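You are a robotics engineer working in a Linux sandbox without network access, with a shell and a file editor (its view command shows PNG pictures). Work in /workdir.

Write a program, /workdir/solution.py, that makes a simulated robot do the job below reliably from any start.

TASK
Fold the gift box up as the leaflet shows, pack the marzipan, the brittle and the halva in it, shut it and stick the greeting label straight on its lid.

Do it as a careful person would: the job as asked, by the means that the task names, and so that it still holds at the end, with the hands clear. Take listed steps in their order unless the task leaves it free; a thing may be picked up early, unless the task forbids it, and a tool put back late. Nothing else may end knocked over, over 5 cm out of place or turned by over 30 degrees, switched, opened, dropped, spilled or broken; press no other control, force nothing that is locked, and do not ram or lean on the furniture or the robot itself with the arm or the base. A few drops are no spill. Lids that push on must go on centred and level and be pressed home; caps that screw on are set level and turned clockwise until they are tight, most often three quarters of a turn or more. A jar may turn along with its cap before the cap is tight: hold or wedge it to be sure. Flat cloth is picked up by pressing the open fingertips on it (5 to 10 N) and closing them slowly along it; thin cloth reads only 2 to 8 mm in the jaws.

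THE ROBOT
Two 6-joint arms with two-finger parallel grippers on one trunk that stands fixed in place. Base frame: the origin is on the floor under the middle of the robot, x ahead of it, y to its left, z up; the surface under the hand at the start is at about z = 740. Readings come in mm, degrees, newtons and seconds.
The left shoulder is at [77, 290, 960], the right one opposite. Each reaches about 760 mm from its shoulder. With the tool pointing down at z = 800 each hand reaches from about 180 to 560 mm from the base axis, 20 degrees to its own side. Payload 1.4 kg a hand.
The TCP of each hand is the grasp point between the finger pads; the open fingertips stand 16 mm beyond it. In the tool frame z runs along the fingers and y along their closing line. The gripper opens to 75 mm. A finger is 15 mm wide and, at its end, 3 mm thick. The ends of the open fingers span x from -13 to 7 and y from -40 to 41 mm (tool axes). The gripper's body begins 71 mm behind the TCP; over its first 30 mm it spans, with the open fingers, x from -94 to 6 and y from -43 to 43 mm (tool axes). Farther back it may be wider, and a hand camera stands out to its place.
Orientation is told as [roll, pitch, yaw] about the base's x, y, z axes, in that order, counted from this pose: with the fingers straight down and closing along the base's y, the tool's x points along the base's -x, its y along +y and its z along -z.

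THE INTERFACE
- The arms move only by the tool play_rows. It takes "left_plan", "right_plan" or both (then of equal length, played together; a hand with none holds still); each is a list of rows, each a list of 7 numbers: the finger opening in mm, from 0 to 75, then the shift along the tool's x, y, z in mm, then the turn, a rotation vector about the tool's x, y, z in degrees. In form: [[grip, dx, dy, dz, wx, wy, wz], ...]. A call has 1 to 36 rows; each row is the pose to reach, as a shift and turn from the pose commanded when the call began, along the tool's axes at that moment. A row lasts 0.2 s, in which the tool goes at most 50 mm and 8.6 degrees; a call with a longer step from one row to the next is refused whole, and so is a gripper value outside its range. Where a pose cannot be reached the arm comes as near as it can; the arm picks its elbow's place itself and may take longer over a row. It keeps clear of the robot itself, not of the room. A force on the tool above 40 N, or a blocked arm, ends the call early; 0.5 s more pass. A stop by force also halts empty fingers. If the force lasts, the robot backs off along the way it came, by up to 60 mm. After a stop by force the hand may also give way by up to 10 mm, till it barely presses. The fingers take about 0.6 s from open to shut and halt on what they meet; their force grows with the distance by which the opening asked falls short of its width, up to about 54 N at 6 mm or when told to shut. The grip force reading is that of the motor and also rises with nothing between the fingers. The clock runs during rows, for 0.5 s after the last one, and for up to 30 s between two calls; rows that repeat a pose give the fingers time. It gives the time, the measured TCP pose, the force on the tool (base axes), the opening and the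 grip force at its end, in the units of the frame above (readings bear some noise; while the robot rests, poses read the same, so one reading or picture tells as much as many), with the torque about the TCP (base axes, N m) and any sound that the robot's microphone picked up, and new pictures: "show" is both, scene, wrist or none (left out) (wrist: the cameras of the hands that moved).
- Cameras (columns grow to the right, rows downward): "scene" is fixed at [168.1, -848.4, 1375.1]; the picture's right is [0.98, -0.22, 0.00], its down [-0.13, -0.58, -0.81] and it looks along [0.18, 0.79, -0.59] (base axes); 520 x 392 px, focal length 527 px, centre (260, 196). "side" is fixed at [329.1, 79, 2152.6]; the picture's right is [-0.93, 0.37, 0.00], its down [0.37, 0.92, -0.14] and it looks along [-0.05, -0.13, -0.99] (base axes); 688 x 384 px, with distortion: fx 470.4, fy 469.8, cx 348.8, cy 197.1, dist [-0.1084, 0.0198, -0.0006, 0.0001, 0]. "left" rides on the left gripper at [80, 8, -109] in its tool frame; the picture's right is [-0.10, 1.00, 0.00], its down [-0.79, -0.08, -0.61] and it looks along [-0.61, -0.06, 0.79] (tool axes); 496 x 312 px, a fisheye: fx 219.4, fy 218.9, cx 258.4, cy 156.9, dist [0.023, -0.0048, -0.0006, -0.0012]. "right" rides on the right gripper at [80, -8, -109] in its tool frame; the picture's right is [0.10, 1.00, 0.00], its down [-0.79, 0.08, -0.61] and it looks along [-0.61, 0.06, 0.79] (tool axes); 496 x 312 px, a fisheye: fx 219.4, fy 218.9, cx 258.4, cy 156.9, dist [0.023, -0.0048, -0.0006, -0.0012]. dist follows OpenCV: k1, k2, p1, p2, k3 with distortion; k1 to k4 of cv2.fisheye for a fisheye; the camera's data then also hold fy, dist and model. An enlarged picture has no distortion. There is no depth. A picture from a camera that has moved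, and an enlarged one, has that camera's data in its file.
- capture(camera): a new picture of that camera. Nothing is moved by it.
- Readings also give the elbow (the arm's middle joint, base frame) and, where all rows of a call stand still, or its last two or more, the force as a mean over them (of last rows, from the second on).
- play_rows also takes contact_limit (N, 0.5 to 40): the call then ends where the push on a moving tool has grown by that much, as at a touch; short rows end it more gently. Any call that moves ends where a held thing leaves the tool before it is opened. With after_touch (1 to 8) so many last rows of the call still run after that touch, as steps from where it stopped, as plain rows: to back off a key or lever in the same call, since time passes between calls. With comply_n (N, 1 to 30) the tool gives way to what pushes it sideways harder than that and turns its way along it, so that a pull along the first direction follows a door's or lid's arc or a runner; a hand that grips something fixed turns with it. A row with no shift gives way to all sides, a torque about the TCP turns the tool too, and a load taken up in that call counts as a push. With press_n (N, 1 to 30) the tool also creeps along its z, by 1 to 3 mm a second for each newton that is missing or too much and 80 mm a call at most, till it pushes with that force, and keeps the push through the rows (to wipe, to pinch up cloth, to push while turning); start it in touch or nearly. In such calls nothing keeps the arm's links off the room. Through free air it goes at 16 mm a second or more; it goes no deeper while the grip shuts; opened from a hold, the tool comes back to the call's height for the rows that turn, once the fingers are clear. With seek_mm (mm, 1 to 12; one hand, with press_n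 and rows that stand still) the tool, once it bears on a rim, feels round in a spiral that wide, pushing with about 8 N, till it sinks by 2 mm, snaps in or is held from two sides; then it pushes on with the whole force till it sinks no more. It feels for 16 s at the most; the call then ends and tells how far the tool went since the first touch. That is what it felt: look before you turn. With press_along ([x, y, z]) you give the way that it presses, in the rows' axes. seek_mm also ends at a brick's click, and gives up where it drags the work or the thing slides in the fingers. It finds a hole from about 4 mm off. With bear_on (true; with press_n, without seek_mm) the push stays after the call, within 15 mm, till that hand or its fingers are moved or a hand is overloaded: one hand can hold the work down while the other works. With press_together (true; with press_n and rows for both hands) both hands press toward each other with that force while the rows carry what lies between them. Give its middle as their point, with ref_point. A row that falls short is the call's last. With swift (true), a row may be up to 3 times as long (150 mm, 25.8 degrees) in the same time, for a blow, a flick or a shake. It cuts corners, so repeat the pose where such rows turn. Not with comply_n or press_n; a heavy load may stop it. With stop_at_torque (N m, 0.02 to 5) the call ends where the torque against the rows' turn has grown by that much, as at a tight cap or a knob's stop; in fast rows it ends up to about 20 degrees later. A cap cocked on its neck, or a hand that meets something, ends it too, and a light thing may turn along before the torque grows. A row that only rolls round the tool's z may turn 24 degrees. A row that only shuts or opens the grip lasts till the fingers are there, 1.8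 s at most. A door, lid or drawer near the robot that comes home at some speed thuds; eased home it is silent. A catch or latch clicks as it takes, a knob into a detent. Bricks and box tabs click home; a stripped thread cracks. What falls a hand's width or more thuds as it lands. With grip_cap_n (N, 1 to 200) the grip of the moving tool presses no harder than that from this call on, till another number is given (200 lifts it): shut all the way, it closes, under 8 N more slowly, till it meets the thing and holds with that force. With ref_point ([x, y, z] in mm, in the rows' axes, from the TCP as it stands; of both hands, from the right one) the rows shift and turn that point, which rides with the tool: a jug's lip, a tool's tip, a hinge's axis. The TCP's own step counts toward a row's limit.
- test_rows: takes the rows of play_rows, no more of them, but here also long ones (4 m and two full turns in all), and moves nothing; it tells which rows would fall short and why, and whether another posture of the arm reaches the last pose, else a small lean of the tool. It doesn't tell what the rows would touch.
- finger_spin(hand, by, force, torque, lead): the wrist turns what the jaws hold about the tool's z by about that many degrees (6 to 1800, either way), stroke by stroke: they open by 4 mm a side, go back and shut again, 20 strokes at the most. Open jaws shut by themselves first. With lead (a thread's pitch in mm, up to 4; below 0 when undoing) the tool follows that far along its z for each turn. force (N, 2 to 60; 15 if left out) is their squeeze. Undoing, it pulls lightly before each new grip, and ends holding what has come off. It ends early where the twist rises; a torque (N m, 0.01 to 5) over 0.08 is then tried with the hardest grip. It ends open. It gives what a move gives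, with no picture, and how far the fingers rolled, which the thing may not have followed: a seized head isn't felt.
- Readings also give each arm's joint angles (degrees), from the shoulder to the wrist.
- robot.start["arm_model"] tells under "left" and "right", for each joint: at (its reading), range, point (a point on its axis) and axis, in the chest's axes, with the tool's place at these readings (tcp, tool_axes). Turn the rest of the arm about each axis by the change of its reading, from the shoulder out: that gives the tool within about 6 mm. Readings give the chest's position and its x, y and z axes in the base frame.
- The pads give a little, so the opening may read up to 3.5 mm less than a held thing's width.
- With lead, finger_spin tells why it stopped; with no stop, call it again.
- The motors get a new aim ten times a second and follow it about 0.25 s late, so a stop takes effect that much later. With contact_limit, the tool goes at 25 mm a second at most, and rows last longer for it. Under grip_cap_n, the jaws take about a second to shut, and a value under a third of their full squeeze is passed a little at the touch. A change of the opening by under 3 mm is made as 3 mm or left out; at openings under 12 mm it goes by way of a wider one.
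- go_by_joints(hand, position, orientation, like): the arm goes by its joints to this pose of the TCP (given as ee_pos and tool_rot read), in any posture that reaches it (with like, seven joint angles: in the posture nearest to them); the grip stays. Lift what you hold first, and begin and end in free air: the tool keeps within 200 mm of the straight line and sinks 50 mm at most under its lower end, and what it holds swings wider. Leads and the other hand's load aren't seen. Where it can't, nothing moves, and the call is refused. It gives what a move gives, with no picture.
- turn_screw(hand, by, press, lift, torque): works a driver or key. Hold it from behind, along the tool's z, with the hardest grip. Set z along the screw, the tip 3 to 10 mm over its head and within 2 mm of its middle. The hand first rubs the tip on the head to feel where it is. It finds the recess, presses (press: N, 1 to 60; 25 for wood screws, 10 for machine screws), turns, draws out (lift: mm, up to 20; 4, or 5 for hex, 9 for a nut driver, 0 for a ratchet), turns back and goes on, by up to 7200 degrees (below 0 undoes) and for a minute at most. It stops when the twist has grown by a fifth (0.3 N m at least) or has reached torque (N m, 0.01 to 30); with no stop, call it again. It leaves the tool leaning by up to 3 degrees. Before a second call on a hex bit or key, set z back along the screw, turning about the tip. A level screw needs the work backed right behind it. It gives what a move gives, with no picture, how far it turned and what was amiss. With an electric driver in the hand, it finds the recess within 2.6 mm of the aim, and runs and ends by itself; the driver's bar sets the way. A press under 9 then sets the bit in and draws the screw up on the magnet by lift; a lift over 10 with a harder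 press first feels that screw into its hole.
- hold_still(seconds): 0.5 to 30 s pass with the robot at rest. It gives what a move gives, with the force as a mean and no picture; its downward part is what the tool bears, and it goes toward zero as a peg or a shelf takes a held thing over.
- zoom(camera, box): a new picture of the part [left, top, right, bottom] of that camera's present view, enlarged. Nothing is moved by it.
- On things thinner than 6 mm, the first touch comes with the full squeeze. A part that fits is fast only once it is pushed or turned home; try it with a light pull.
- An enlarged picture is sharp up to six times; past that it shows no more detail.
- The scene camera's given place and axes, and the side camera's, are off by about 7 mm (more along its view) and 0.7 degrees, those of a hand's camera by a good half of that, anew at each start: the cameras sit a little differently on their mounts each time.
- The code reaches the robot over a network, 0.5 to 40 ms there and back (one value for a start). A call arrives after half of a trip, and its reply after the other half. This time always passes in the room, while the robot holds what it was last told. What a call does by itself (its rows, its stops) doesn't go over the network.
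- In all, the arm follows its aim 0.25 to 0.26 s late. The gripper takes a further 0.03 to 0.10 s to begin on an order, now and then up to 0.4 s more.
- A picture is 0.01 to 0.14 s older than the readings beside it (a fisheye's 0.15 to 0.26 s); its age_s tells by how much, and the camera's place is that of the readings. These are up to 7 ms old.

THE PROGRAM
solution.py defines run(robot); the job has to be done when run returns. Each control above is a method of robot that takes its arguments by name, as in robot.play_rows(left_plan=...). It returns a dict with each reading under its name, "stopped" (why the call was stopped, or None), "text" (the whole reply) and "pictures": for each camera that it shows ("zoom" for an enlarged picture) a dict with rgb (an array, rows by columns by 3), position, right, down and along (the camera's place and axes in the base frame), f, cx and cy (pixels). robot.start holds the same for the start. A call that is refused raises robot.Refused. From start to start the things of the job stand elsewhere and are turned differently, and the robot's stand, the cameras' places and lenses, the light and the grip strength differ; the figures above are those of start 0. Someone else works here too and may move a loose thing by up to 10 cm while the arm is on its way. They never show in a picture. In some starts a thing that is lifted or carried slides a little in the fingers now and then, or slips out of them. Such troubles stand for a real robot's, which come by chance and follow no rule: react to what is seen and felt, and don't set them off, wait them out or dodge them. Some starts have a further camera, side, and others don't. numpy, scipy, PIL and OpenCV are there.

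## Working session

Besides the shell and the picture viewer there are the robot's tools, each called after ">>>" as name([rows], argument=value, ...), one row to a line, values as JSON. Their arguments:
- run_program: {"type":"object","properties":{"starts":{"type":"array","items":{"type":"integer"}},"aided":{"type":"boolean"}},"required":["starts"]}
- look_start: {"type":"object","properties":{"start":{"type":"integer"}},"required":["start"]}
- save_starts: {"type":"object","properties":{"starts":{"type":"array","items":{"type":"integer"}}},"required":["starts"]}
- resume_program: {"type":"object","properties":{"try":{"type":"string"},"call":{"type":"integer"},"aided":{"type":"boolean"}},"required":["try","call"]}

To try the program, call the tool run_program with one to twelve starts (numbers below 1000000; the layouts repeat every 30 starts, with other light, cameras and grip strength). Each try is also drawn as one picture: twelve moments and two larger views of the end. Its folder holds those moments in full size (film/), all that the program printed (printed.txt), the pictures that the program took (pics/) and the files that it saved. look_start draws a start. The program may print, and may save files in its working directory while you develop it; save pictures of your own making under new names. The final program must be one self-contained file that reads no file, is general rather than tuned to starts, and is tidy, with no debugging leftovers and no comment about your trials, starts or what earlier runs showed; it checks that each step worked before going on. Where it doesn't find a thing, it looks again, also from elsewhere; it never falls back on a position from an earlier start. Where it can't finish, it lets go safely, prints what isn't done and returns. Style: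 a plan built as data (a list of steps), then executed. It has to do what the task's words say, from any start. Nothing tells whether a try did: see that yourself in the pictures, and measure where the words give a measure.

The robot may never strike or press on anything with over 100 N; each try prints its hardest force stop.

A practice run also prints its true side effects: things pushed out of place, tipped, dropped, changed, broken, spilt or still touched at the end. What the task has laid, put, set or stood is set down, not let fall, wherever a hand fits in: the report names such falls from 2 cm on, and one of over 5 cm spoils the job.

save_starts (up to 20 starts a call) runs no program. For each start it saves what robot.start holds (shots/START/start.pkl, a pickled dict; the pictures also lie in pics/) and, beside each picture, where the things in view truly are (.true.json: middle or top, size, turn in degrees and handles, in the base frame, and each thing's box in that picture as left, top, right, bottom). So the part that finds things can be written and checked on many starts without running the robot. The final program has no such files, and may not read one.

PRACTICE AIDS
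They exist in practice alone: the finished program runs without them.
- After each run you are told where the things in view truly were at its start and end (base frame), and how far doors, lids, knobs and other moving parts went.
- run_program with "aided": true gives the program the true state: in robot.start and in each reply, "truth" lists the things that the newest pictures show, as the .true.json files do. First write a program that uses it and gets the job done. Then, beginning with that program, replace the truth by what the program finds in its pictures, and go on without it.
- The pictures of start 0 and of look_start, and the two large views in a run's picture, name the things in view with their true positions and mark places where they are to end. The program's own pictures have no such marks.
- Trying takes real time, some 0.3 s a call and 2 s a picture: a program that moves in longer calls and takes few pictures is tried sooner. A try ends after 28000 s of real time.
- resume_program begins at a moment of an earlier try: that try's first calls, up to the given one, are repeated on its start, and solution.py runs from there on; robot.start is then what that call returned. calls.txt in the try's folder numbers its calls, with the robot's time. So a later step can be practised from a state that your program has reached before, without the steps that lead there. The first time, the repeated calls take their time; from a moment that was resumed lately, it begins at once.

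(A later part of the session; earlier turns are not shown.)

```bash
cd /workdir && cat dev/pack.py dev/lid.py dev/label.py dev/boxm.py
```

```text
SLOT=dict(marzipan=(56,-13),brittle=(-51,13),halva=(5,0))
class Pack(Sides):
    def spot(s,name):
        """Looks for a sweet with the left hand's camera, first where it was last seen. Returns how far it is from there."""
        v=s.view('left'); old=s.sweets[name]; T,share,shown=fit_block(v,name,old,(12,12,5,.01,.01,10))
        if share*shown<.6:
            T,score=find_block(v,name,BOARD_Z-3,(old[0,3]-180,old[0,3]+180),(old[1,3]-180,old[1,3]+180))
            if score<.4: return np.inf
            T,share,shown=fit_block(v,name,T,(12,12,5,.01,.01,10)); T=T@planar(0,0,180*(T[:3,0]@old[:3,0]<0))
            if share*shown<.5: return np.inf
        print('   spot',name,f'{share:.2f} {shown:.2f}',ints(T[:3,3]-old[:3,3]))
        s.sweets[name]=T; return np.linalg.norm(T[:2,3]-old[:2,3])+np.linalg.norm(logR(T[:3,:3]@old[:3,:3].T))
    def sweet_grip(s,name):
        """The best way for the left hand to take a sweet, in the sweet's frame, and the width between the jaws."""
        options=[]; length,width,_=SIZE[name]
        for turn in (0,180,90,270)[:4 if length<OPEN-12 else 2]:
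            for pitch in (-32,-22,-42):
                for lean in (0,-7,7,-13,13):
                    G=planar(0,0,turn)@at([-4,0,3.5+abs(lean)*.35],hand('left',lean,pitch)); T=s.sweets[name]@G
                    miss=max(s.posture('left',up(T,z))[1] for z in (0,60))
                    cost=abs(lean)+abs(pitch+32)*.8+miss*25+3*max(0,25-s.room([up(T,40)],60)[0])+.4*max(0,170-tf(T,[100,0,-120])[0])+turn%180/2
                    options.append((cost,len(options),G,length if turn%180 else width))
                    if miss<.5: break
        return min(options)[2:]
    def shut(s,h,force):
        """Closes the jaws with no more than this force, and waits till they have come to rest."""
        s.move(hold=2,kw=dict(grip_cap_n=force),**{h:(s.arm[h].goal,0)})
        for _ in range(8):
            gap=s.arm[h].gap; s.bot.take(s.robot.hold_still(seconds=.5))
            if gap-s.arm[h].gap<.4: break
    def trimmed(s,h,T):
        """The pose to ask for so as to get to T, given how the hand now lies off its aim."""
        return T_(np.eye(3),-np.clip(s.bot.err(h),-7,7))@T
    def pick(s,name):
        """Takes a sweet off its board. Returns its pose in the tool's frame."""
        h='left'
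        for _ in range(4):
            G,width=s.sweet_grip(name); gap=min(OPEN,width+28); s.travel(h,up(s.sweets[name]@G,80),gap); off=s.spot(name)
            s.expect(off<np.inf,'the %s is not where it was'%name)
            if off>40: continue
            s.move(mm=15,hold=2,**{h:up(s.sweets[name]@G,38)})
            if s.spot(name)<10: break
        T=s.trimmed(h,s.sweets[name]@G); s.move(mm=10,hold=1,**{h:[up(T,20),(T,gap),(T,min(gap,width+14))]}); s.shut(h,5); print('   gap',s.arm[h].gap)
        s.expect(abs(s.arm[h].gap-width)<5,'the %s is not in the jaws'%name)
        if width!=SIZE[name][1]:
            inward=np.r_[[60,300]-T[:2,3],0]; shift=T_(np.eye(3),inward*np.clip(1-510/np.linalg.norm(inward),0,.22)); s.sweets[name]=shift@s.sweets[name]
            s.move(mm=10,hold=2,**{h:[up(T,12),shift@up(T,12),shift@up(T,2)]}); s.release(h)
            return s.pick(name)
        held=inv(s.arm[h].pose())@s.sweets.pop(name); held[1,3]=0; s.bot.carrying=True
        s.move(mm=12,**{h:up(T,35)})
        return held
    def release(s,h):
        T=s.arm[h].goal; s.move(hold=3,kw=dict(grip_cap_n=200),**{h:(T,min(OPEN,s.arm[h].gap+8))}); s.move(mm=15,hold=2,**{h:[back_off(T,25),up(back_off(T,60),50)]})
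    def pack(s,name):
        h='left'; length,width,height=SIZE[name]; y,lean=SLOT[name]; held=s.pick(name)
        if name=='halva': y=(s.packed['marzipan']-SIZE['marzipan'][1]/2+s.packed['brittle']+SIZE['brittle'][1]/2)/2
        def seat(held):
            R=hand(h,lean,-32); foot=tf(T_(R,[0,0,0])@held,corners((-length/2,-width/2,0),(length/2,width/2,0)))
            T=T_(R,[5,y,HALF_T]-np.r_[foot.mean(0)[:2],foot[:,2].min()]); T[0,3]-=max(0,tf(T,TIP)[0]-4)
            return T
        s.travel(h,s.frame[h]@planar(-25,0,0,100)@seat(held),0,[slab(held,length,width)],mm=25); s.look(h)
        s.expect(abs(s.arm[h].gap-width)<5,'the %s has slipped out'%name)
        T,share,shown=fit_block(s.view(h),name,s.arm[h].pose()@held,(4,1,3,.5,4,2),(10,6,4,3)); print('   in hand',f'{share:.2f}',ints((inv(s.arm[h].pose()@held)@T)[:3,3]),ints(logR((inv(s.arm[h].pose()@held)@T)[:3,:3])))
        if share>.55: held=inv(s.arm[h].pose())@T
        T=s.frame[h]@seat(held); s.move(mm=12,hold=2,**{h:[up(T,95),up(T,70)]}); T=s.trimmed(h,T)
        s.move(mm=12,**{h:[up(T,60),up(T,14)]}); s.move(mm=5,hold=2,**{h:(T,0,[0,0,-1])}); s.bot.carrying=False; s.wait(.5)
        s.packed[name]=(inv(s.frame[h])@s.arm[h].pose()@held)[1,3]; s.release(h); s.lies(name)
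WING_KEYS=[(0,45,0,0),(45,48,-6,0),(95,48,-26,0),(144,42,-46,0)]
class Lid(Pack):
    def tuck_grip(s,h,out=50,depth=38,**ang):
        """The tool's pose (box frame) with the tuck flap between the pads, the tips this deep below its edge."""
        return frames({**s.ang,**ang})['tuck']@at([300.6-depth,S[h]*out,0],Ry(90)@hand(h,15,0,90))
    def leave_tuck(s,h):
        if h in s.holding:
            s.holding.remove(h); s.follow({h:[(s.tuck_grip(h),44)]*3+[(s.tuck_grip(h,160,25),44)]},mm=20,kw=dict(grip_cap_n=200))
    def hold_tuck(s,h):
        """Takes the upright lid by its tuck flap."""
        s.leave_tuck(OTHER[h]); s.travel(OTHER[h],s.home_pose(OTHER[h]),0); s.travel(h,s.frame[h]@s.tuck_grip(h,150,25),44); s.look(h,scan=dict(lid=(-3,25)))
        s.follow({h:[(s.tuck_grip(h),44),(s.tuck_grip(h),0)]},mm=15,hold=2,kw=dict(grip_cap_n=30)); s.gripping('the tuck flap',h)
        s.ang['lid']=0; s.follow({h:[(s.tuck_grip(h),0,[0,0,-3])]}); s.holding.add(h)
    def crease_wing(s,h):
        """Swings a wing of the lid far in, so that it stays square to the lid."""
        wing='wing'+LR[h]; spot=(XL+78,S[h]*(YWING+40)); way=s.stroke(h,wing,[(s.ang[wing]-20,45,0,0)]+WING_KEYS[1:],spot)
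        s.travel(h,s.frame[h]@at((30,S[h]*190,140),hand(h,45,-8)),0); s.look(h,must=False)
        s.follow({h:[(at((82,S[h]*170,143),hand(h,45,0)),0)]+way}); s.wait(7)
        leave=s.stroke(h,wing,[WING_KEYS[3],WING_KEYS[2],(62,*WING_KEYS[2][1:])],spot)
        s.follow({h:[w[:2] for w in leave]+[(back_off(leave[-1][0],70),0)]},mm=18)
        s.ang[wing]=85; s.look(h,scan={wing:(0,110)},must=False)
    def pin_box(s,h):
        """Presses the box on the table by the top of a side wall, clear of the lid."""
        T=at([-44,S[h]*96.5,65.5],hand(h,22,-15)); s.travel(h,s.frame[h]@up(back_off(T,40),10),0); s.look(h)
        s.follow({h:[(up(T,10),0),(T,0),(T,0,[0,0,-10])]},mm=8,hold=1); s.holding.add(h)
    def fold_tuck(s,h):
        """Turns the tuck flap well past square, with the lid leaning back to leave the hand room."""
        def grip(lid,tuck): return s.tuck_grip(h,lid=lid,tuck=tuck),0,[.014*tuck,0,0]
        s.follow({h:[grip(-.27*a,a) for a in range(0,121,12)]},hold=1); s.wait(4)
        s.follow({h:[grip(*k)[:2] for k in ((-18,100),(0,80),(18,64),(3,64))]}); s.ang.update(lid=0,tuck=64); s.holding.remove(h)
        s.follow({h:[(s.tuck_grip(h),30)]*3+[(s.tuck_grip(h,60,-40),30)]},mm=20,kw=dict(grip_cap_n=200)); s.wait(.5)
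    def shut_lid(s,h):
        """Pinches the tuck flap toward the lid, swings the lid down till the flap is inside the front wall, and presses it home."""
        def pinch(lid,tuck,r,pitch,spare=0):
            F=frames(dict(back=90,lid=lid,tuck=tuck)); front=tf(F['tuck'],[XT+r,S[h]*32,-HALF_T]); R=hand(h,0,pitch,90)
            gap=(tf(inv(F['lid']),front)[2]+HALF_T)/abs(R[:,1]@F['lid'][:3,2])+spare
            return at(front,R,[1,np.sign(-R[0,1])*gap/2,15]),gap,1.5*(tuck>50)*R[:,2]
        def press(lid,pitch,gap,force=0):
            R=hand(h,0,pitch,90)
            return at(tf(frames(dict(back=90,lid=lid))['lid'],[XT-40,S[h]*32,-HALF_T]),R,[1,np.sign(R[0,1])*gap/2,15]),gap,[0,0,-force]
        first=pinch(0,s.ang['tuck']-20,40,-10,28); s.travel(h,s.frame[h]@planar(0,S[h]*40,0,8)@first[0],first[1]); s.look(h,must=False,scan=dict(lid=(-12,18))); lid=s.ang['lid']
        s.follow({h:[first]+[pinch(*k) for k in ((lid,70,40,-8,30),(lid,95,40,-4,30),(lid+2,114,42,0,30),(lid+4,116,43,0),(20,118,45,0))]},mm=8,hold=1); s.wait(1)
        s.follow({h:[pinch(*k) for k in ((32,118,45,-6),(46,118,45,-17),(58,118,44,-28),(68,118,42,-34),(77,116,38,-36))]},mm=8,hold=1); s.wait(.5)
        s.follow({h:[press(78,-28,38,2),press(79,-14,50,2),press(80,0,62,2),press(90,0,62,2),press(90,0,62,9)]},mm=6,hold=3); s.wait(6)
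        s.follow({h:[press(90,0,62),(up(press(90,0,62)[0],60),62)]},mm=10); s.let_go(OTHER[h])
        s.ang.update(lid=90,tuck=90,wingL=90,wingR=90); s.survey(lid=(0,92)); s.expect(s.ang['lid']>84,'the lid is not shut')
LID_TOP=64.6; LID_MIDDLE=1.8; PINCHED=11
class Label(Lid):
    def label_grip(s):
        """How the right hand can both take the label and lay it: the tool's pose at the pinched spot, with the label straight ahead."""
        def cost(G):
            take=s.label@planar(PINCHED-42.5,0,0)@T_(Ry(45),[0,0,0])@G; lay=s.B@T_(Ry(34),[-30,0,70])@G
            return sum(s.posture('right',T)[1] for T in (take,back_off(take,50),lay,up(lay,60)))
        options=[(side,lean,at([0,0,0],Ry(-90)@hand('right',lean,0,side))) for side in (90,-90) for lean in range(-20,41,10)]
        return min(options,key=lambda o:10*cost(o[2])+abs(o[1])*.1+(o[0]<0))[2]
    def spot_label(s):
        """Looks for the label with the right hand's camera. Returns how far it is from where it was last seen."""
        v=s.view('right'); old=s.label; T,share,shown=fit_block(v,'label',old,(12,12,5,.01,.01,10))
        if share*shown<.6:
            T,share=find_label(v)
            if share<.5: return np.inf
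        print('   label',f'{share:.2f} {shown:.2f}',ints(T[:3,3]-old[:3,3]))
        s.label=T; return np.linalg.norm(T[:2,3]-old[:2,3])+abs(yaw_of(inv(old)@T))
    def take_label(s):
        """Pinches the end of the label that stands over the feeder's edge, and peels it off."""
        h='right'; gap=36; s.let_go('left'); s.park('left')
        def pinch(x=0,z=0): return s.label@T_(Ry(45),[PINCHED-41+x,0,z])@s.pinch
        for _ in range(4):
            s.pinch=s.label_grip(); s.travel(h,back_off(pinch(0,15),70),gap); off=s.spot_label()
            s.expect(off<np.inf,'the label is not where it was')
            if off>40: continue
            s.move(mm=15,hold=2,**{h:back_off(pinch(),35)})
            if s.spot_label()<10: break
        s.move(mm=10,hold=2,**{h:s.trimmed(h,pinch())}); s.shut(h,25); s.wait(1)
        s.move(mm=8,hold=2,**{h:[pinch(-6,8),pinch(-25,25),pinch(-45,75)]})
    def stick_label(s):
        """Holds the label over the lid till the left hand's camera sees it straight, lays it down from its far end and pins it."""
        h='right'; free=85-PINCHED; end=np.array([LID_MIDDLE+42.5,0,LID_TOP])
        def held(tilt,slope,rise=0):
            si,co=sincos(slope); return T_(Ry(tilt),end+[-free*co*(1-((tilt-slope)/170)**2),0,rise+free*si])@s.pinch
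        tilt=next((a for a in (28,33,38) if s.in_reach(h,s.frame[h]@held(a,0))),44); F=s.frame[h]; print('   tilt',tilt)
        s.travel(h,F@held(tilt,tilt,45),0,[np.array([(0,0,90.)])])
        s.travel('left',s.frame['left']@back_off(at([20,5,95],hand('left',32,0,90)),65),0)
        for _ in range(5):
            s.move(mm=10,hold=2,**{h:F@held(tilt,tilt,16)}); s.look('left')
            L,share,shown=fit_block(s.view('left'),'label',s.frame['left']@at(end+[0,0,12],Ry(tilt+4),[42.5,0,0]),(8,8,6,4,6,5),(22,14,8,4,3))
            L=inv(s.frame['left'])@L; tip=tf(L,[42.5,0,0]); turn=np.degrees(np.arctan2(-L[0,1],L[1,1]))
            print(f'   {share:.2f} {shown:.2f}',tip-end,logR(L[:3,:3]),s.label_truth())
            s.expect(share*shown>.45,'the label is not in the jaws')
            if np.linalg.norm(tip-end-[0,0,12])<2.5 and abs(turn)<1: break
            F=F@planar(*end[:2],0,end[2]+12)@inv(planar(*tip[:2],turn,tip[2]))
        s.move(mm=5,hold=2,**{h:[F@held(tilt,a) for a in np.linspace(tilt,9,5)]})
        P=at([18,8,LID_TOP],hand('left',35,0,90)); s.follow({'left':[(up(P,25),0),(P,0),(P,0,[0,0,-7])]},hold=3); s.holding={'left'}
        T=held(tilt,9); s.move(hold=4,kw=dict(grip_cap_n=200),**{h:(F@T,12)})
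        s.move(mm=5,**{h:(F@planar(-28,0,0)@T,12)}); s.move(mm=20,**{h:(F@planar(-40,-30,0,50)@T,12)}); s.travel(h,s.home_pose(h),OPEN)
    def smooth_label(s):
        """Presses the label on all along its length."""
        way=[]; s.holding=set()
        for x in np.linspace(36,-36,6):
            P=at([LID_MIDDLE+x,0,LID_TOP],hand('left',20,0,90)); way+=[(up(P,10),0),(P,0),(P,0,[0,0,-8]),(P,0,[0,0,-8]),(P,0),(up(P,10),0)]
        s.follow({'left':[(up(inv(s.frame['left'])@s.arm['left'].goal,10),0)]+way+[(up(P,60),0)]}); s.survey(); s.labelled=True
# ---- the blank, flat, in the box frame: x to the lid, y to the left, z up from the card's middle plane
HALF_T=1.4
XW,XL,XT=61.6,124.6,244.3
YW,YTOP,YIN,YEAR,YWING=98.35,161.3,168.0,95.0,87.1
def mir(pts,sx=1,sy=1):
    p=np.array(pts,float)*[sx,sy]
    return p if sx*sy>0 else p[::-1]
def sym(pts):
    p=np.array(pts,float); return np.vstack([p,(p*[1,-1])[::-1]])
EAR=[(64.5,95),(121.7,95),(119.4,127),(105.8,151.8),(68.5,151.8),(64.5,148)]
WING=[(126.5,87.1),(237.2,87.1),(218.3,140.6),(178.3,140.6),(161.3,131.4),(146.3,119.7),(138.3,111.8),(132,103),(128,95)]
PANELS={}
def add(name,parent,piv,axis,poly):
    poly=np.array(poly,float)
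    if np.sum(poly[:,0]*np.roll(poly[:,1],-1)-poly[:,1]*np.roll(poly[:,0],-1))<0: poly=poly[::-1]
    PANELS[name]=dict(parent=parent,piv=np.r_[piv,0.],axis=np.r_[axis,0.],poly=poly)
add('base',None,(0,0),(1,0),sym([(-XW,YW),(XW,YW)]))
add('front','base',(-XW,0),(0,1),sym([(-XW,YEAR),(-124,YEAR),(-124,10),(-117,7),(-114,2)]))
add('back','base',(XW,0),(0,-1),sym([(XW,YEAR),(XL,YEAR)]))
add('lid','back',(XL,0),(0,-1),sym([(XL,YWING),(XT,YWING)]))
add('tuck','lid',(XT,0),(0,-1),sym([(XT,82.5),(283,82.3),(291.5,78.6),(297.2,71.4),(300.6,62)]))
for s,n in ((1,'L'),(-1,'R')):
    add('outer'+n,'base',(0,s*YW),(s,0),mir([(-62.5,YW),(62.5,YW),(62.5,YTOP),(-62.5,YTOP)],1,s))
    add('top'+n,'outer'+n,(0,s*YTOP),(s,0),mir([(-58,YTOP),(58,YTOP),(58,YIN),(-58,YIN)],1,s))
    add('inner'+n,'top'+n,(0,s*YIN),(s,0),mir([(-58,YIN),(58,YIN),(55.3,228.3),(-55.3,228.3)],1,s))
    add('earF'+n,'front',(0,s*YEAR),(s,0),mir(EAR,-1,s))
    add('earB'+n,'back',(0,s*YEAR),(s,0),mir(EAR,1,s))
    add('wing'+n,'lid',(0,s*YWING),(s,0),mir(WING,1,s))
def frames(ang):
    F={}
    for n,p in PANELS.items():
        if p['parent'] is None: F[n]=np.eye(4); continue
        R=rv(p['axis']*ang.get(n,0.))
        F[n]=F[p['parent']]@T_(R,p['piv']-R@p['piv'])
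    return F
def tf(T,P): return np.asarray(P,float)@T[:3,:3].T+T[:3,3]
def flat_outline(step=4.):
    pts,nrm=[],[]
    polys=[p['poly'].astype(np.float32) for p in PANELS.values()]
    for poly in polys:
        for a,b in zip(poly,np.roll(poly,-1,0)):
            L=np.linalg.norm(b-a)
            if L<6: continue
            d=(b-a)/L; n=np.array([d[1],-d[0]])
            for s in np.linspace(2.5,L-2.5,max(1,int(L/step))):
                q=a+d*s
                if abs(q[1])>227 and 19<abs(q[0])<45: continue
                if all(cv2.pointPolygonTest(o,tuple(float(v) for v in q+n*k),False)<0 for o in polys for k in (1,7)):
                    pts.append(q); nrm.append(n)
    z=np.zeros((len(pts),1))
    return np.hstack([pts,z]),np.hstack([nrm,z])
def sample(img,u):
    u=(u-.5).astype(np.float32)
    return cv2.remap(img,u[...,0],u[...,1],cv2.INTER_LINEAR,borderMode=cv2.BORDER_CONSTANT,borderValue=np.nan)
def delta(x): return T_(rv(x[3:6]),x[:3])
def draw_box(img,p,B,ang,C=None,scale=1,col=(255,0,255)):
    F=frames(ang)
    for n,q in PANELS.items():
        poly=q['poly']; pts=np.vstack([np.linspace(a,b,6) for a,b in zip(poly,np.roll(poly,-1,0))])
        u=project(p,tf(B@F[n],np.c_[pts,np.full(len(pts),HALF_T)]),C)*scale-.5
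        cv2.polylines(img,[(u*16).astype(np.int32)],True,col,1,cv2.LINE_AA,4)
    return img
```

```bash
cd /workdir && ls runs/096_start0; tail -8 runs/096_start0/calls.txt | cut -c1-400; cat runs/096_start0/log.txt | cut -c1-900; tail -25 solution.py | cut -c1-250
```

```text
calls.txt
film
film.png
log.pkl
log.txt
pics
printed.txt
solution.py
state17.pkl
trail.pkl
views.pkl
213 451.5 s play_rows
214 453.1 s hold_still
215 454.1 s hold_still
216 457.1 s play_rows
217 460.4 s play_rows
218 464.0 s play_rows
219 464.0 s capture
220 464.0 s capture
  look#0 l 337 0.74 d-6,-4,1 innerR=92(112) topR=86(68)
  F [-4.5, 1.4, 6.2] -8,-5,1
  F [-9.3, -0.1, 16.1] -9,-4,-2
   press 3 9 -9,-4,-2
12 [-7.8, 0.3, 13.8] -9,-3,-2 None []
   HEARD 213 'click, click'
16 [-12.8, -1.2, 18.9] -7,-4,-4 None []
[-11.3, -0.2, 16.8] -7,-4,-4
   press 3 14 -7,-4,-4
  F [-0.4, -1.7, -3.6] 2,-1,-5
  look#1 lr 961 0.85 d-7,-3,-1 innerR=95(100)
17 lock_side right @ 220 432,-104,21,0 FRONT=88 BACK=86 EARBR=90 earBL=89 earFL=81 earFR=90 innerR=100 outerR=90 topR=80
    try:
        if resume:
            stage=next(t for t in plan if t.name==s.stage); s.attempt(stage,stage.steps[s.index:])
        s.work(plan); _print('DONE',s.robot.n,'label',s.label_truth(),*[s.rel(n) for n in SWEETS],s.troubles)
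    except Finished: _print('END',s.step,s.robot.n,s.troubles)
    except (Trouble,robot.Refused) as e: print('GIVEUP',s.step,e); _print('GIVEUP',s.step,s.robot.n,e,s.troubles); s.peek('trouble'); [s.view(h) for h in H]
    finally: pickle.dump((s.log,s.peeks),open('log.pkl','wb')); pickle.dump(s.views,open('views.pkl','wb')); pickle.dump(trail,open('trail.pkl','wb'))
WATCH=None; WPEEK={}; WCAM=(); VERBOSE=0; PEEK=3; FIX={}; SET={}; TRACE=None; TPEEK=None; TSTEP=""; MAXT=3
LAST='lock_side'
MAXT=0
def _lock(s,h):
    o=OTHER[h]; _follow=s.follow
    def follow(ways,**k):
        w=ways.get(h)
        if w and len(w)==1 and w[0][2][2]==-14:
            for n in (12,16,20,24,28):
                r=s.bot.take(s.robot.play_rows(right_plan=[[66,0,0,0,0,0,0]]*12,press_n=n,press_along=list(map(float,-s.arm[h].cmd[2,:3]))))
                print(n,r['right_wrist_force'],ints(s.frame[h][:3,:3].T@s.bot.err(h)),r['stopped'],[(k,v) for k,v in r.items() if 'press' in k])
                if 'click' in s.bot.heard: break
            r=s.bot.take(s.robot.hold_still(seconds=1)); print(r['right_wrist_force'],ints(s.frame[h][:3,:3].T@s.bot.err(h)))
            return
        r=_follow(ways,**k); print('  F',r['right_wrist_force'],ints(s.frame[h][:3,:3].T@s.bot.err(h)))
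    s.follow=follow; Sides.lock_side(s,h); del s.follow
Dev.lock_side=_lock
def run(robot): drive(robot,('091_start0',16))
```

```bash
cd /workdir && cat dev/trk.py dev/vis.py | cut -c1-260
```

```text
NAMES=list(PANELS)
HULL={n:cv2.convexHull(p['poly'].astype(np.float32),clockwise=False)[:,0].astype(float) for n,p in PANELS.items()}
def half_planes(poly):
    d=np.roll(poly,-1,0)-poly; n=np.c_[d[:,1],-d[:,0]]/np.linalg.norm(d,axis=1)[:,None]
    return n,(n*poly).sum(1)
SIDES={n:half_planes(p) for n,p in HULL.items()}
def outside(name,P):
    n,c=SIDES[name]; return (P[...,:2]@n.T-c).max(-1)
def rims(step=3.):
    rows=[]
    for k,(name,p) in enumerate(PANELS.items()):
        for a,b in zip(p['poly'],np.roll(p['poly'],-1,0)):
            L=np.linalg.norm(b-a)
            if L<6: continue
            d=(b-a)/L; n=np.array([d[1],-d[0]])
            for t in np.linspace(2.5,L-2.5,max(1,int(L/step))):
                q=a+d*t
                if abs(q[1])>227 and 19<abs(q[0])<45: continue
                joint=[max(k,j) for j,o in enumerate(NAMES) if (PANELS[o]['parent']==name or p['parent']==o) and outside(o,q+n)<0]
                rows.append([*q,0,*n,0,k,joint[0] if joint else -1])
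    rows=np.array(rows); return rows[:,:3],rows[:,3:6],rows[:,6].astype(int),rows[:,7].astype(int)
RIM,RIM_OUT,RIM_PANEL,RIM_HINGE=rims()
def stack(B,ang):
    F=frames(ang); return B@np.array([F[n] for n in NAMES])
def carry(F,P,k): return np.einsum('nij,nj->ni',F[k,:3,:3],P)+F[k,:3,3]
def first_hit(F,eye,P,own):
    """how far along each ray from the eye through P (1 at P) it first meets a panel other than its own"""
    best=np.full(len(P),np.inf)
    for k,name in enumerate(NAMES):
        o=(eye-F[k,:3,3])@F[k,:3,:3]; d=(P-eye)@F[k,:3,:3]
        t=(np.sign(o[2])*HALF_T-o[2])/np.where(np.abs(d[:,2])<1e-9,1e-9,d[:,2])
        best=np.where((t>0)&(t<best)&(own!=k)&(outside(name,o+t[:,None]*d)<0),t,best)
    return best
def corners(a,b): return np.array(np.meshgrid(*zip(a,b))).reshape(3,-1).T.astype(float)
def hand_parts(gap):
    plate=np.array([(6,0,16),(-5,0,16),(6,3.5,16),(6,8,-12),(-35,0,-15),(6,24,-50),(-55,0,-30),(6,0,-66)])
    root=np.array([(6,0,-30),(-55,0,-30),(-94,0,-43),(-94,0,-66),(6,24,-66),(6,24,-50),(-94,8,-66)])
    fingers=[(part+[0,gap/2,0])*[1,s,1] for part in (plate,root) for s in (1,-1)]
    return fingers+[corners((-94,-43,-90),(6,43,-66)),corners((-76,-32,-260),(-12,32,-90)),corners((76,-20,-135),(104,20,-107))]
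def hand_mask(p,C,hands):
    mask=np.zeros(p['rgb'].shape[:2],np.uint8)
    for T,gap,own in hands:
        for part in hand_parts(gap)[:5 if own else 7]:
            P=tf(T,np.vstack([part,(part[:,None]+part[None]).reshape(-1,3)/2])); d=P-C[:3,3]
            P=P[d@C[:3,2]>.1*np.linalg.norm(d,axis=1)]
            if len(P)>2:
                hull=cv2.convexHull(project(p,P,C).astype(np.int32)); cv2.fillConvexPoly(mask,hull,1); cv2.polylines(mask,[hull],True,1,7 if own else 17)
    return mask
class View:
    """A picture, prepared for finding the card in it. error: spread of the camera's place about pivot (mm, degrees)."""
    def __init__(s,p,C,hands=(),pivot=None,error=(4,1.2)):
        s.p,s.C,s.eye=p,C,C[:3,3]
        s.pivot=T_(np.eye(3),s.eye if pivot is None else pivot); s.error=np.repeat(error,3).astype(float)
        a=s.smooth=cv2.GaussianBlur(p["rgb"].astype(np.float32),(0,0),.8)
        s.green=np.log((a[...,1]+6)/(a[...,0]+6)); s.diff=a[...,1]-a[...,0]; s.light=np.log(a[...,1]+10)
        rows,cols=np.indices(a.shape[:2])
        s.free=1.-hand_mask(p,C,hands).astype(np.float32)
        if p.get('model')=='fisheye': s.free[np.hypot(cols-p['cx'],rows-p['cy'])>236]=0
    def px(s,P): return project(s.p,P,s.C)
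    def shift(s,x): return s.pivot@delta(x)@inv(s.pivot)
    def edges(s,F,ang,which=None):
        """The rim points that should show: place on the panel, panel, pixel, outward normal, and whether card lies beyond."""
        fold=np.array([ang.get(n,0.) for n in NAMES]+[0])[RIM_HINGE]
        use=(RIM_HINGE<0)|(fold>30)
        if which is not None: use&=np.isin(RIM_PANEL,which)
        k,N,fold,cut=RIM_PANEL[use],RIM_OUT[use],fold[use],RIM_HINGE[use]<0
        side=np.sign(np.einsum('nj,nj->n',s.eye-F[k,:3,3],F[k,:3,2]))
        L=RIM[use]+side[:,None]*[0,0,HALF_T]-N*(np.where(side>0,1.1,-.5)*HALF_T*np.tan(np.radians(np.minimum(fold,140))/2))[:,None]
        P=carry(F,L,k); u=s.px(P); far=np.linalg.norm(P-s.eye,axis=1)
        t=s.px(carry(F,L+np.cross([0,0,1],N),k))-u; n=np.c_[t[:,1],-t[:,0]]/(np.linalg.norm(t,axis=1)[:,None]+1e-9)
        scale=((s.px(carry(F,L+N,k))-u)*n).sum(1); n*=np.sign(scale)[:,None]; scale=np.abs(scale)
        band=((s.px(carry(F,L-side[:,None]*[0,0,2*HALF_T],k))-u)*n).sum(1)
        ok=(scale>.12)&((P-s.eye)@s.C[:3,2]>.2*far)&(sample(s.free,u[:,None])[:,0]>.99)&((1-first_hit(F,s.eye,P,k))*far<2.5)
        beyond=first_hit(F,s.eye,carry(F,L+N*(3/np.maximum(scale,.3))[:,None],k),k)
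        card=np.isfinite(beyond)&~(cut&(band>1.2))
        ok&=~(card&cut&((beyond-1)*far<6))
        return L[ok],k[ok],u[ok],n[ok],card[ok]
    def response(s,u,n,card,reach):
        """How much each place along the normals looks like the card's edge."""
        t=np.arange(-reach-2,reach+2.1,.5); pts=u[:,None]+t[None,:,None]*n[:,None]
        g,l,free,d=(sample(m,pts) for m in (s.green,s.light,s.free,s.diff))
        colour=np.clip((g[:,:-8]-.08)/.1,0,1)*np.clip((g[:,:-8]-np.minimum(g[:,6:-2],g[:,8:])-.06)/.12,0,1)
        colour*=np.clip((d[:,2:-6]-d[:,6:-2])/np.maximum(d[:,:-8],3),0,None)
        shade=np.clip((np.minimum(g[:,:-8],g[:,8:])-.08)/.1,0,1)*np.abs(l[:,2:-6]-l[:,6:-2])*2.5
        return t[4:-4],np.nan_to_num(np.where(card[:,None],np.maximum(colour,shade),colour)*free[:,:-8]*free[:,8:])
    def score(s,F,ang,which=None,reach=2):
        """Rim points that lie on an edge count for the model, the others against it."""
        L,k,u,n,card=s.edges(F,ang,which)
        if len(u)==0: return 0.
        t,r=s.response(u,n,card,reach)
        return float(((np.minimum(r/.4,1)*np.exp(-.5*(t/reach)**2)).max(1)-np.where(card,.2,.4)).sum())
def family(name):
    ks=[]
    for k,n in enumerate(NAMES):
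        if n==name or (PANELS[n]['parent'] and NAMES.index(PANELS[n]['parent']) in ks): ks.append(k)
    return ks
def planar(x,y,yaw,z=0.): return T_(Rz(yaw),[x,y,z])
class Fit:
    """The box's pose and hinge angles, and for each view the shift by which that camera sees it displaced."""
    def __init__(s,views,B,ang):
        s.views,s.B,s.ang=views,B,dict(ang); s.shifts=[np.eye(4)]*len(views); s.errors=np.zeros((len(views),6))
        s.count=0; s.share=0.; s.sigma={}; s.seen={}
    def score(s,ang=None,which=None,reach=2):
        ang=ang or s.ang; F=stack(s.B,ang)
        return sum(v.score(E@F,ang,which,reach) for v,E in zip(s.views,s.shifts))
    def scan(s,name,low,high):
        """Tries a hinge over its range and keeps the angle that the pictures bear out best."""
        tries=np.arange(low,high+1,3.)
        scores=[s.score({**s.ang,name:a},family(name),3)-.02*abs(a-s.ang.get(name,0)) for a in tries]
        s.ang[name]=tries[np.argmax(scores)]
    def refine(s,spread,moved=(10,10,3),reaches=(14,8,5,3,2.5)):
        """Moves the model onto the edges in view. spread: how far off each hinge may be; moved: likewise the box."""
        free=list(spread); m=3+6*len(s.views); B,ang=s.B,s.ang
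        x=np.r_[np.zeros(3),s.errors.ravel(),np.zeros(len(free))]
        prior=1/np.concatenate([moved,*[v.error for v in s.views],[spread[n] for n in free]])
        def state(x): return B@planar(*x[:3]),{**ang,**{n:ang.get(n,0.)+d for n,d in zip(free,x[m:])}},[v.shift(e) for v,e in zip(s.views,x[3:m].reshape(-1,6))]
        for reach in reaches:
            s.B,s.ang,s.shifts=state(x); F=stack(s.B,s.ang); found=[]; tally=[]
            for v,E in zip(s.views,s.shifts):
                L,k,u,n,card=v.edges(E@F,s.ang); off=top=np.zeros(0)
                if len(u):
                    t,r=v.response(u,n,card,reach); off,top=peak(r*np.exp(-.5*(t/reach)**2),t)
                ok=top>.12; found.append((L[ok],k[ok],(u+off[:,None]*n)[ok],n[ok],np.where(card,.6,1)[ok]))
                tally.append(np.c_[k,card,ok&(np.abs(off)<1.3)])
            if sum(len(f[0]) for f in found)<20: return s
            def misses(x):
                B,ang,shifts=state(x); F=stack(B,ang)
                return np.concatenate([((v.px(carry(E@F,L,k))-goal)*n).sum(1)*w for v,E,(L,k,goal,n,w) in zip(s.views,shifts,found)])
            x,_,A=robust_fit(misses,x,max(.6,reach/4),2,prior*2)
        s.B,s.ang,s.shifts=state(x); s.errors=x[3:m].reshape(-1,6); k,card,good=np.vstack(tally).T
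        s.count=int(good.sum()); s.share=good[card==0].sum()/max(1,(card==0).sum())
        s.sigma=dict(zip(free,2*np.sqrt(np.diag(np.linalg.inv(A)))[m:])); s.seen={n:int(good[k==j].sum()) for j,n in enumerate(NAMES)}
        return s
    def sound(s): return s.count>60 and s.share>.62
def inner_points(step=22.):
    P,k=[],[]
    for j,name in enumerate(NAMES):
        low,high=HULL[name].min(0)+7,HULL[name].max(0)-7
        grid=np.array([(x,y,0) for x in np.linspace(low[0],high[0],int((high[0]-low[0])/step)+2) for y in np.linspace(low[1],high[1],int(max(0,high[1]-low[1])/step)+2)])
        grid=grid[outside(name,grid)<-5]; P.append(grid); k+=[j]*len(grid)
    return np.vstack(P),np.array(k)
INNER,INNER_PANEL=inner_points()
def search(views,B,ang,shift,turn,keep=4):
    """The poses within shift (mm) and turn (degrees) of B at which the model covers the most green, best first."""
    F=stack(np.eye(4),ang); cut=np.flatnonzero(RIM_HINGE<0)[::5]
    inner=carry(F,INNER,INNER_PANEL); ring=carry(F,RIM[cut]+16*RIM_OUT[cut],RIM_PANEL[cut])
    steps=np.arange(-shift,shift+1,12.); grid=np.array([(x,y,0) for x in steps for y in steps]); turns=np.arange(-turn,turn+1,5.)
    total=np.zeros((len(turns),len(grid)))
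    for v in views:
        clear=ring[np.isinf(first_hit(F,tf(inv(B),v.eye),ring,-1))]; P=np.vstack([inner,clear])
        weight=np.r_[np.ones(len(inner)),-.7*np.ones(len(clear))]; evidence=cv2.blur(np.clip(v.green/.2,-1,1)*v.free,(5,5))
        for j,a in enumerate(turns):
            W=tf(B@planar(0,0,a),P)+grid[:,None]; ahead=(W-v.eye)@v.C[:3,2]>10
            total[j]+=(np.nan_to_num(sample(evidence,v.px(W)))*ahead)@weight
    out=[]
    for _ in range(keep):
        j,i=np.unravel_index(np.argmax(total),total.shape); out.append(planar(*grid[i,:2],0)@B@planar(0,0,turns[j]))
        total[np.ix_(np.abs(turns-turns[j])<8,np.linalg.norm(grid-grid[i],axis=1)<20)]=-np.inf
    return out
def robust_fit(res,x,scale,steps=4,prior=None,eps=1e-2):
    """Gauss-Newton with Cauchy weights; prior: 1/sigma for each unknown"""
    x=np.array(x,float); P=np.zeros(len(x)) if prior is None else np.asarray(prior,float)**2
    for _ in range(steps):
        r=res(x); J=np.stack([(res(x+eps*e)-r)/eps for e in np.eye(len(x))],1)
        d=np.zeros(len(x))
        for _ in range(5):
            w=1/(1+((r+J@d)/scale)**2)/scale**2
            A=J.T@(J*w[:,None])+np.diag(P+1e-9); d=-np.linalg.solve(A,J.T@(w*r)+P*x)
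        x=x+d
    return x,res(x),A
def peak(d,s):
    k=np.clip(np.argmax(d,1),1,d.shape[1]-2); a,b,c=np.take_along_axis(d,k[:,None]+[-1,0,1],1).T
    return s[k]+(s[1]-s[0])*np.clip(.5*(a-c)/np.minimum(a-2*b+c,-1e-6),-1,1),b
FINGER_BACK=[(6,3.3,11),(6,4.2,6),(6,5.3,0),(6,6.35,-6),(6,7.6,-12),(6,9.95,-18),(6,12.45,-24),(6,15,-30)]
FINGER_PAD=[(-9.7,.4,12),(-14.3,.4,7),(-19.8,.4,0),(-23.9,.4,-7),(-28.2,.4,-14)]
FINGER_END=[(6,1.5,14.8)]
def finger_edges(gap):
    P=np.array(FINGER_BACK+FINGER_PAD+FINGER_END)+[0,gap/2,0]; D=np.array([(0,1,0)]*8+[(0,-1,0)]*5+[(0,0,1.)])
    return np.vstack([P,P*[1,-1,1]]),np.vstack([D,D*[1,-1,1]])
def fit_mount(pics,X,gap):
    p=pics[0]; img=cv2.GaussianBlur(np.mean([q['rgb'][...,1] for q in pics],0).astype(np.float32),(0,0),.6)
    P,D=finger_edges(gap); m=np.zeros(6)
    for reach in (14,8,5,3,2.5):
        u=project(p,P,X@delta(m)); n=project(p,P+D,X@delta(m))-u; n/=np.linalg.norm(n,axis=1)[:,None]
        s=np.arange(-reach-1,reach+1.1,.5); pr=np.log(sample(img,u[:,None]+s[None,:,None]*n[:,None])+20) if reach>4 else sample(img,u[:,None]+s[None,:,None]*n[:,None])
        t=u+peak(pr[:,4:]-pr[:,:-4],s[2:-2])[0][:,None]*n
        m,r,A=robust_fit(lambda m:((project(p,P,X@delta(m))-t)*n).sum(1),m,max(.4,reach/5),2,1/MOUNT_SPREAD)
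    return m,A,np.median(np.abs(r))
MOUNT_SPREAD=np.array([2.5,2.5,4.5,.3,.3,.3])
```

```bash
cd /workdir && cat dev/bars.py | cut -c1-250; grep -h "front\|HITCH" runs/091_start{7,0,12,26}/log.txt | cut -c1-170 | head -40
```

```text
SIZE=dict(marzipan=(100,32,18),brittle=(75,42,17),halva=(60,46,18),label=(85,60,.2))
SWEETS=('marzipan','brittle','halva')
BOARD_Z=748.; LABEL_Z=815.
def colour_of(v,name):
    """How much each pixel looks like this thing, from 0 to 1."""
    r,g,b=np.log(v.smooth+6).transpose(2,0,1); red,blue=r-g,b-g
    if name=='label': return b/.8
    fit=dict(halva=(blue-red-.05)/.3,marzipan=np.minimum(red+blue-.08,red-.15)/.3,brittle=np.minimum(red-blue-.8,.45-red-blue)/.35)[name]
    return np.clip(fit,0,1)
def cuboid_edges(size):
    """Points on the edges of a block that stands on the origin, each with the normals of its two faces."""
    rows=[]; half=np.array(size)/2
    for along,a,b in (np.roll(np.eye(3),k,0) for k in range(3)):
        for n,m in ((a,b),(a,-b),(-a,b),(-a,-b)):
            rows+=[((n+m+t*along)*half+[0,0,half[2]],n,m,along) for t in np.linspace(-.85,.85,int(half@along/2))]
    return np.array(rows).transpose(1,0,2)
def fit_block(v,name,T,spread=(12,12,.01,.01,.01,10),reaches=(14,8,4,3)):
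    """Moves a block onto its outline in the picture. Returns its pose, the share of the outline that fits, and the share in view."""
    P,A,B,D=cuboid_edges(SIZE[name]); colour=colour_of(v,name); x=np.zeros(6)
    for reach in reaches:
        G=T@delta(x); sight=tf(inv(G),v.eye)-P; rim=((sight*A).sum(1)>0)!=((sight*B).sum(1)>0)
        u=v.px(tf(G,P)); n=(v.px(tf(G,P+D))-u)[:,::-1]*[1,-1]; n/=np.linalg.norm(n,axis=1)[:,None]+1e-9
        n*=np.sign(((v.px(tf(G,P+A+B))-u)*n).sum(1))[:,None]; use=rim&(sample(v.free,u[:,None])[:,0]>.99)
        if use.sum()<12: return G,0,0
        t=np.arange(-reach-3,reach+3.1,.5); line=u[use,None]+t[None,:,None]*n[use,None]; c,rgb=(np.nan_to_num(sample(m,line)) for m in (colour,v.smooth))
        step=np.linalg.norm(rgb[:,4:-8]-rgb[:,8:-4],axis=2); step/=np.linalg.norm(rgb[:,2:-10]+rgb[:,10:-2],axis=2)/2+20
        inside=np.clip(2*(np.max([c[:,:-12],c[:,2:-10],c[:,4:-8]],0)-c[:,12:]),0,1)
        off,top=peak(5*step*inside*np.exp(-.5*(t[6:-6]/reach)**2),t[6:-6]); goal=u[use]+off[:,None]*n[use]
        x,r,_=robust_fit(lambda x:((v.px(tf(T@delta(x),P[use]))-goal)*n[use]).sum(1)*(top>.15),x,max(.7,reach/4),2,2/np.array(spread))
    return T@delta(x),np.mean((top>.15)&(np.abs(r)<1.5)),use.sum()/rim.sum()
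def find_block(v,name,z,x=(150,800),y=(-150,620)):
    """The likeliest pose of a thing that lies at this height, and how well it fits."""
    length,width,height=SIZE[name]; grid=np.stack(np.meshgrid(np.arange(*x,2.),np.arange(*y,2.),z+height),-1)[:,:,0]
    ahead=(grid-v.eye)@v.C[:3,2]>.2*np.linalg.norm(grid-v.eye,axis=2)
    mask=(np.nan_to_num(sample(colour_of(v,name)*v.free,v.px(grid)))*ahead>.45).astype(np.uint8); found=[(None,0)]
    for outline in cv2.findContours(cv2.morphologyEx(mask,cv2.MORPH_CLOSE,np.ones((7,7))),cv2.RETR_EXTERNAL,cv2.CHAIN_APPROX_SIMPLE)[0]:
        centre,(a,b),turn=cv2.minAreaRect(outline*2)
        if .4<a*b/length/width<3:
            for yaw in (turn,turn+90):
                T,share,shown=fit_block(v,name,planar(centre[0]+x[0],centre[1]+y[0],yaw,z),(25,25,.01,.01,.01,20),(20,14,8,4,3)); found.append((T,share*shown))
    return max(found,key=lambda f:f[1])
def find_label(v):
    """The likeliest pose of the bright label on its dark feeder, and how well it fits."""
    x,y=np.meshgrid(np.arange(150,800,4.),np.arange(-720,0,4.)); grid=np.stack([x,y,0*x+LABEL_Z],-1); u=v.px(grid)
    shown=((grid-v.eye)@v.C[:3,2]>.2*np.linalg.norm(grid-v.eye,axis=2))&(sample(v.free,u)>.9); shown=shown.astype(np.float32)
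    light=np.nan_to_num(sample(np.log(v.smooth.mean(2)+10),u))*shown; a,b=np.meshgrid(*[np.arange(-124,125,4.)]*2); best=(-1,)
    def mean(image,mask): return cv2.filter2D(image,-1,(mask/mask.sum()).astype(np.float32),borderType=cv2.BORDER_CONSTANT)
    for yaw in range(-60,61,10):
        si,co=sincos(yaw); along,across=co*a+si*b,np.abs(co*b-si*a)
        label=(np.abs(along)<39)&(across<27); feeder=(along>-14)&(along<92)&(across<53)&((along>47)|(across>34))
        seen=[mean(shown,m)+1e-3 for m in (label,feeder)]; level=[mean(light,m)/n for m,n in zip((label,feeder),seen)]
        rough=[np.sqrt(np.maximum(0,mean(light**2,m)/n-l**2)) for m,n,l in zip((label,feeder),seen,level)]
        score=(level[0]-level[1]-rough[0]-2*rough[1])*seen[0]*seen[1]; k=np.argmax(score)
        best=max(best,(score.flat[k],x.flat[k],y.flat[k],yaw))
    T,share,shown=fit_block(v,'label',planar(*best[1:],LABEL_Z),reaches=(8,5,3,3))
    return T,share*shown*np.clip(best[0]/.4,0,1)
fold the front wall up: the front wall did not lift
9 lift_front @ 121 399,-21,4,0  back=75 earBL=11 front=26
   held 400,-22,4  back=75 earBL=11 earFL=-8 earFR=-8 front=139 e-2,6,-3 e-1,3,3
10 crease_front @ 131 400,-22,4,0 FRONT=82 BACK=75 earBL=11
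   held 400,-22,4  back=75 earBL=11 earFR=148 front=79 e-2,5,-1 e-3,1,-1
11 crease_ear right F @ 145 400,-22,4,0  back=75 earBL=11 earFR=86 front=79
   held 401,-23,4  back=71 earBL=11 earBR=147 earFR=88 front=79 e-1,5,0 e-0,-1,-1
12 crease_ear right B @ 159 401,-23,4,0 EARFR=83 back=71 earBL=11 earBR=86 front=79
   held 401,-23,4  back=71 earBL=11 earBR=86 earFL=153 earFR=83 front=78 e-6,0,-2 e-4,-3,-0
13 crease_ear left F @ 175 401,-23,4,0 EARBL=11 back=71 earBR=86 earFL=90 earFR=83 front=78
   held 401,-23,4  back=71 earBL=147 earBR=86 earFL=90 earFR=83 front=78 e-1,2,-2 e-4,-1,1
14 crease_ear left B @ 189 401,-23,4,0 EARBL=85 back=71 earBR=86 earFL=90 earFR=83 front=77
   held 366,1,1  back=71 earBL=86 earBR=86 earFL=90 earFR=86 front=81 outerR=75 topR=20 e-3,6,-1 e-1,-11,-8
16 lift_side right @ 218 366,1,1,0 OUTERR=42 EARBR=86 back=71 earBL=86 earFL=90 earFR=86 front=81 innerR=5 topR=37
21 hold_side_wall right @ 253 372,-10,3,0 EARFL=87 EARBL=82 back=90 earBR=90 earFR=90 front=88 innerR=99 outerR=90 topR=81
22 lift_side left @ 265 372,-14,3,0 BACK=90 OUTERL=42 EARFL=87 EARBL=85 earBR=90 earFR=90 front=88 innerL=11 innerR=100 outerR=90 topL=29 topR=80
27 pack marzipan @ 321 364,-18,6,0 OUTERR=91 TOPR=79 INNERR=90 EARFR=91 EARBR=90 back=90 earBL=90 earFL=90 front=89 innerL=87 outerL=90 topL=93
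28 slide_box lid @ 321 364,-18,6,0 OUTERR=91 TOPR=79 INNERR=90 EARFR=91 EARBR=90 back=90 earBL=90 earFL=90 front=89 innerL=87 outerL=90 topL=93
29 park right @ 322 364,-18,6,0 OUTERR=91 TOPR=79 INNERR=90 EARFR=91 EARBR=90 back=90 earBL=90 earFL=90 front=89 innerL=87 outerL=90 topL=93
30 pack brittle @ 341 364,-18,6,0 OUTERL=92 EARFL=90 EARBL=90 EARFR=91 EARBR=90 back=90 front=89 innerL=87 innerR=100 outerR=90 topL=93 topR=79
31 slide_box lid @ 341 364,-18,6,0 OUTERL=92 EARFL=90 EARBL=90 EARFR=91 EARBR=90 back=90 front=89 innerL=87 innerR=100 outerR=90 topL=93 topR=79
32 park right @ 342 364,-18,6,0 OUTERL=92 EARFL=90 EARBL=90 EARFR=91 EARBR=90 back=90 front=89 innerL=87 innerR=100 outerR=90 topL=93 topR=79
33 pack halva @ 362 364,-18,6,0 EARBL=90 OUTERR=91 INNERR=90 EARFR=91 EARBR=90 back=90 earFL=90 front=89 innerL=87 outerL=90 topL=93 topR=79
   held 363,-19,6 OUTERL=88 INNERL=91 EARFL=90 EARBL=91 EARFR=91 EARBR=90 back=90 front=90 innerR=100 outerR=90 topL=92 topR=79 wingR=145 e4,2,-1 e1,1,1
   held 364,-23,6 EARFL=90 OUTERR=89 INNERR=90 EARFR=90 EARBR=91 back=90 earBL=90 front=90 innerL=87 outerL=90 topL=92 topR=79 wingL=144 wingR=86 e1,1,-1 e1,-4,-1
38 pin_box left @ 394 364,-24,6,0 EARFL=91 OUTERR=86 TOPR=77 INNERR=90 EARFR=90 EARBR=91 back=90 earBL=90 front=90 innerL=87 outerL=90 topL=92 wingL=85 wingR=86
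   held 364,-24,6 EARFL=91 OUTERR=86 INNERR=90 EARFR=90 EARBR=91 back=85 earBL=90 front=90 innerL=87 lid=-23 outerL=90 topL=92 topR=79 tuck=114 wingL=85 wingR=86 e-1,3,-0
39 fold_tuck right @ 402 364,-25,6,0 EARFL=91 EARBL=90 OUTERR=86 INNERR=90 EARFR=90 EARBR=91 back=91 front=90 innerL=87 outerL=90 topL=92 topR=79 tuck=62 wingL=85 wingR=8
   held 365,-25,6 BACK=91 EARFL=91 EARBL=90 EARFR=90 EARBR=91 front=89 innerL=87 innerR=100 lid=91 outerL=90 outerR=90 topL=92 topR=79 tuck=89 wingL=89 wingR=89 e-1,2,-0 
40 shut_lid right @ 418 365,-25,6,0 EARFL=91 EARBL=90 EARFR=91 EARBR=91 back=91 front=89 innerL=87 innerR=100 lid=91 outerL=90 outerR=90 topL=92 topR=79 tuck=89 wingL=89 
41 take_label @ 428 365,-25,6,0 TUCK=90 EARFL=91 EARBL=90 EARFR=91 EARBR=91 back=91 front=89 innerL=87 innerR=100 lid=91 outerL=90 outerR=90 topL=92 topR=79 wingL=89 wing
42 stick_label @ 443 365,-25,6,0 TUCK=90 EARFL=91 EARBL=90 EARFR=91 EARBR=91 back=91 front=89 innerL=87 innerR=100 lid=91 outerL=90 outerR=90 topL=92 topR=79 wingL=89 win
43 smooth_label @ 449 365,-25,6,0 TUCK=90 EARFL=91 EARBL=90 EARFR=91 EARBR=91 back=91 front=89 innerL=87 innerR=100 lid=91 outerL=90 outerR=90 topL=92 topR=79 wingL=89 wi
7 lift_front @ 96 415,-84,0,0 EARBR=9 back=75 earBL=14 front=25
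   held 416,-84,0  back=75 earBL=14 earBR=5 earFL=-8 earFR=-8 front=139 e6,3,-4 e-4,3,1
8 crease_front @ 106 415,-84,0,0 FRONT=81 BACK=75 earBL=14 earBR=5
   held 415,-84,0  back=75 earBL=14 earBR=5 earFR=147 front=80 e-4,5,-2 e-3,1,-2
9 crease_ear right F @ 120 415,-84,0,0  back=75 earBL=14 earFR=86 front=79
   held 415,-85,0  back=71 earBL=14 earBR=150 earFR=92 front=79 e-2,3,-2 e-1,-1,-1
10 crease_ear right B @ 134 415,-85,0,0 EARFR=85 back=71 earBL=14 earBR=88 front=79
```

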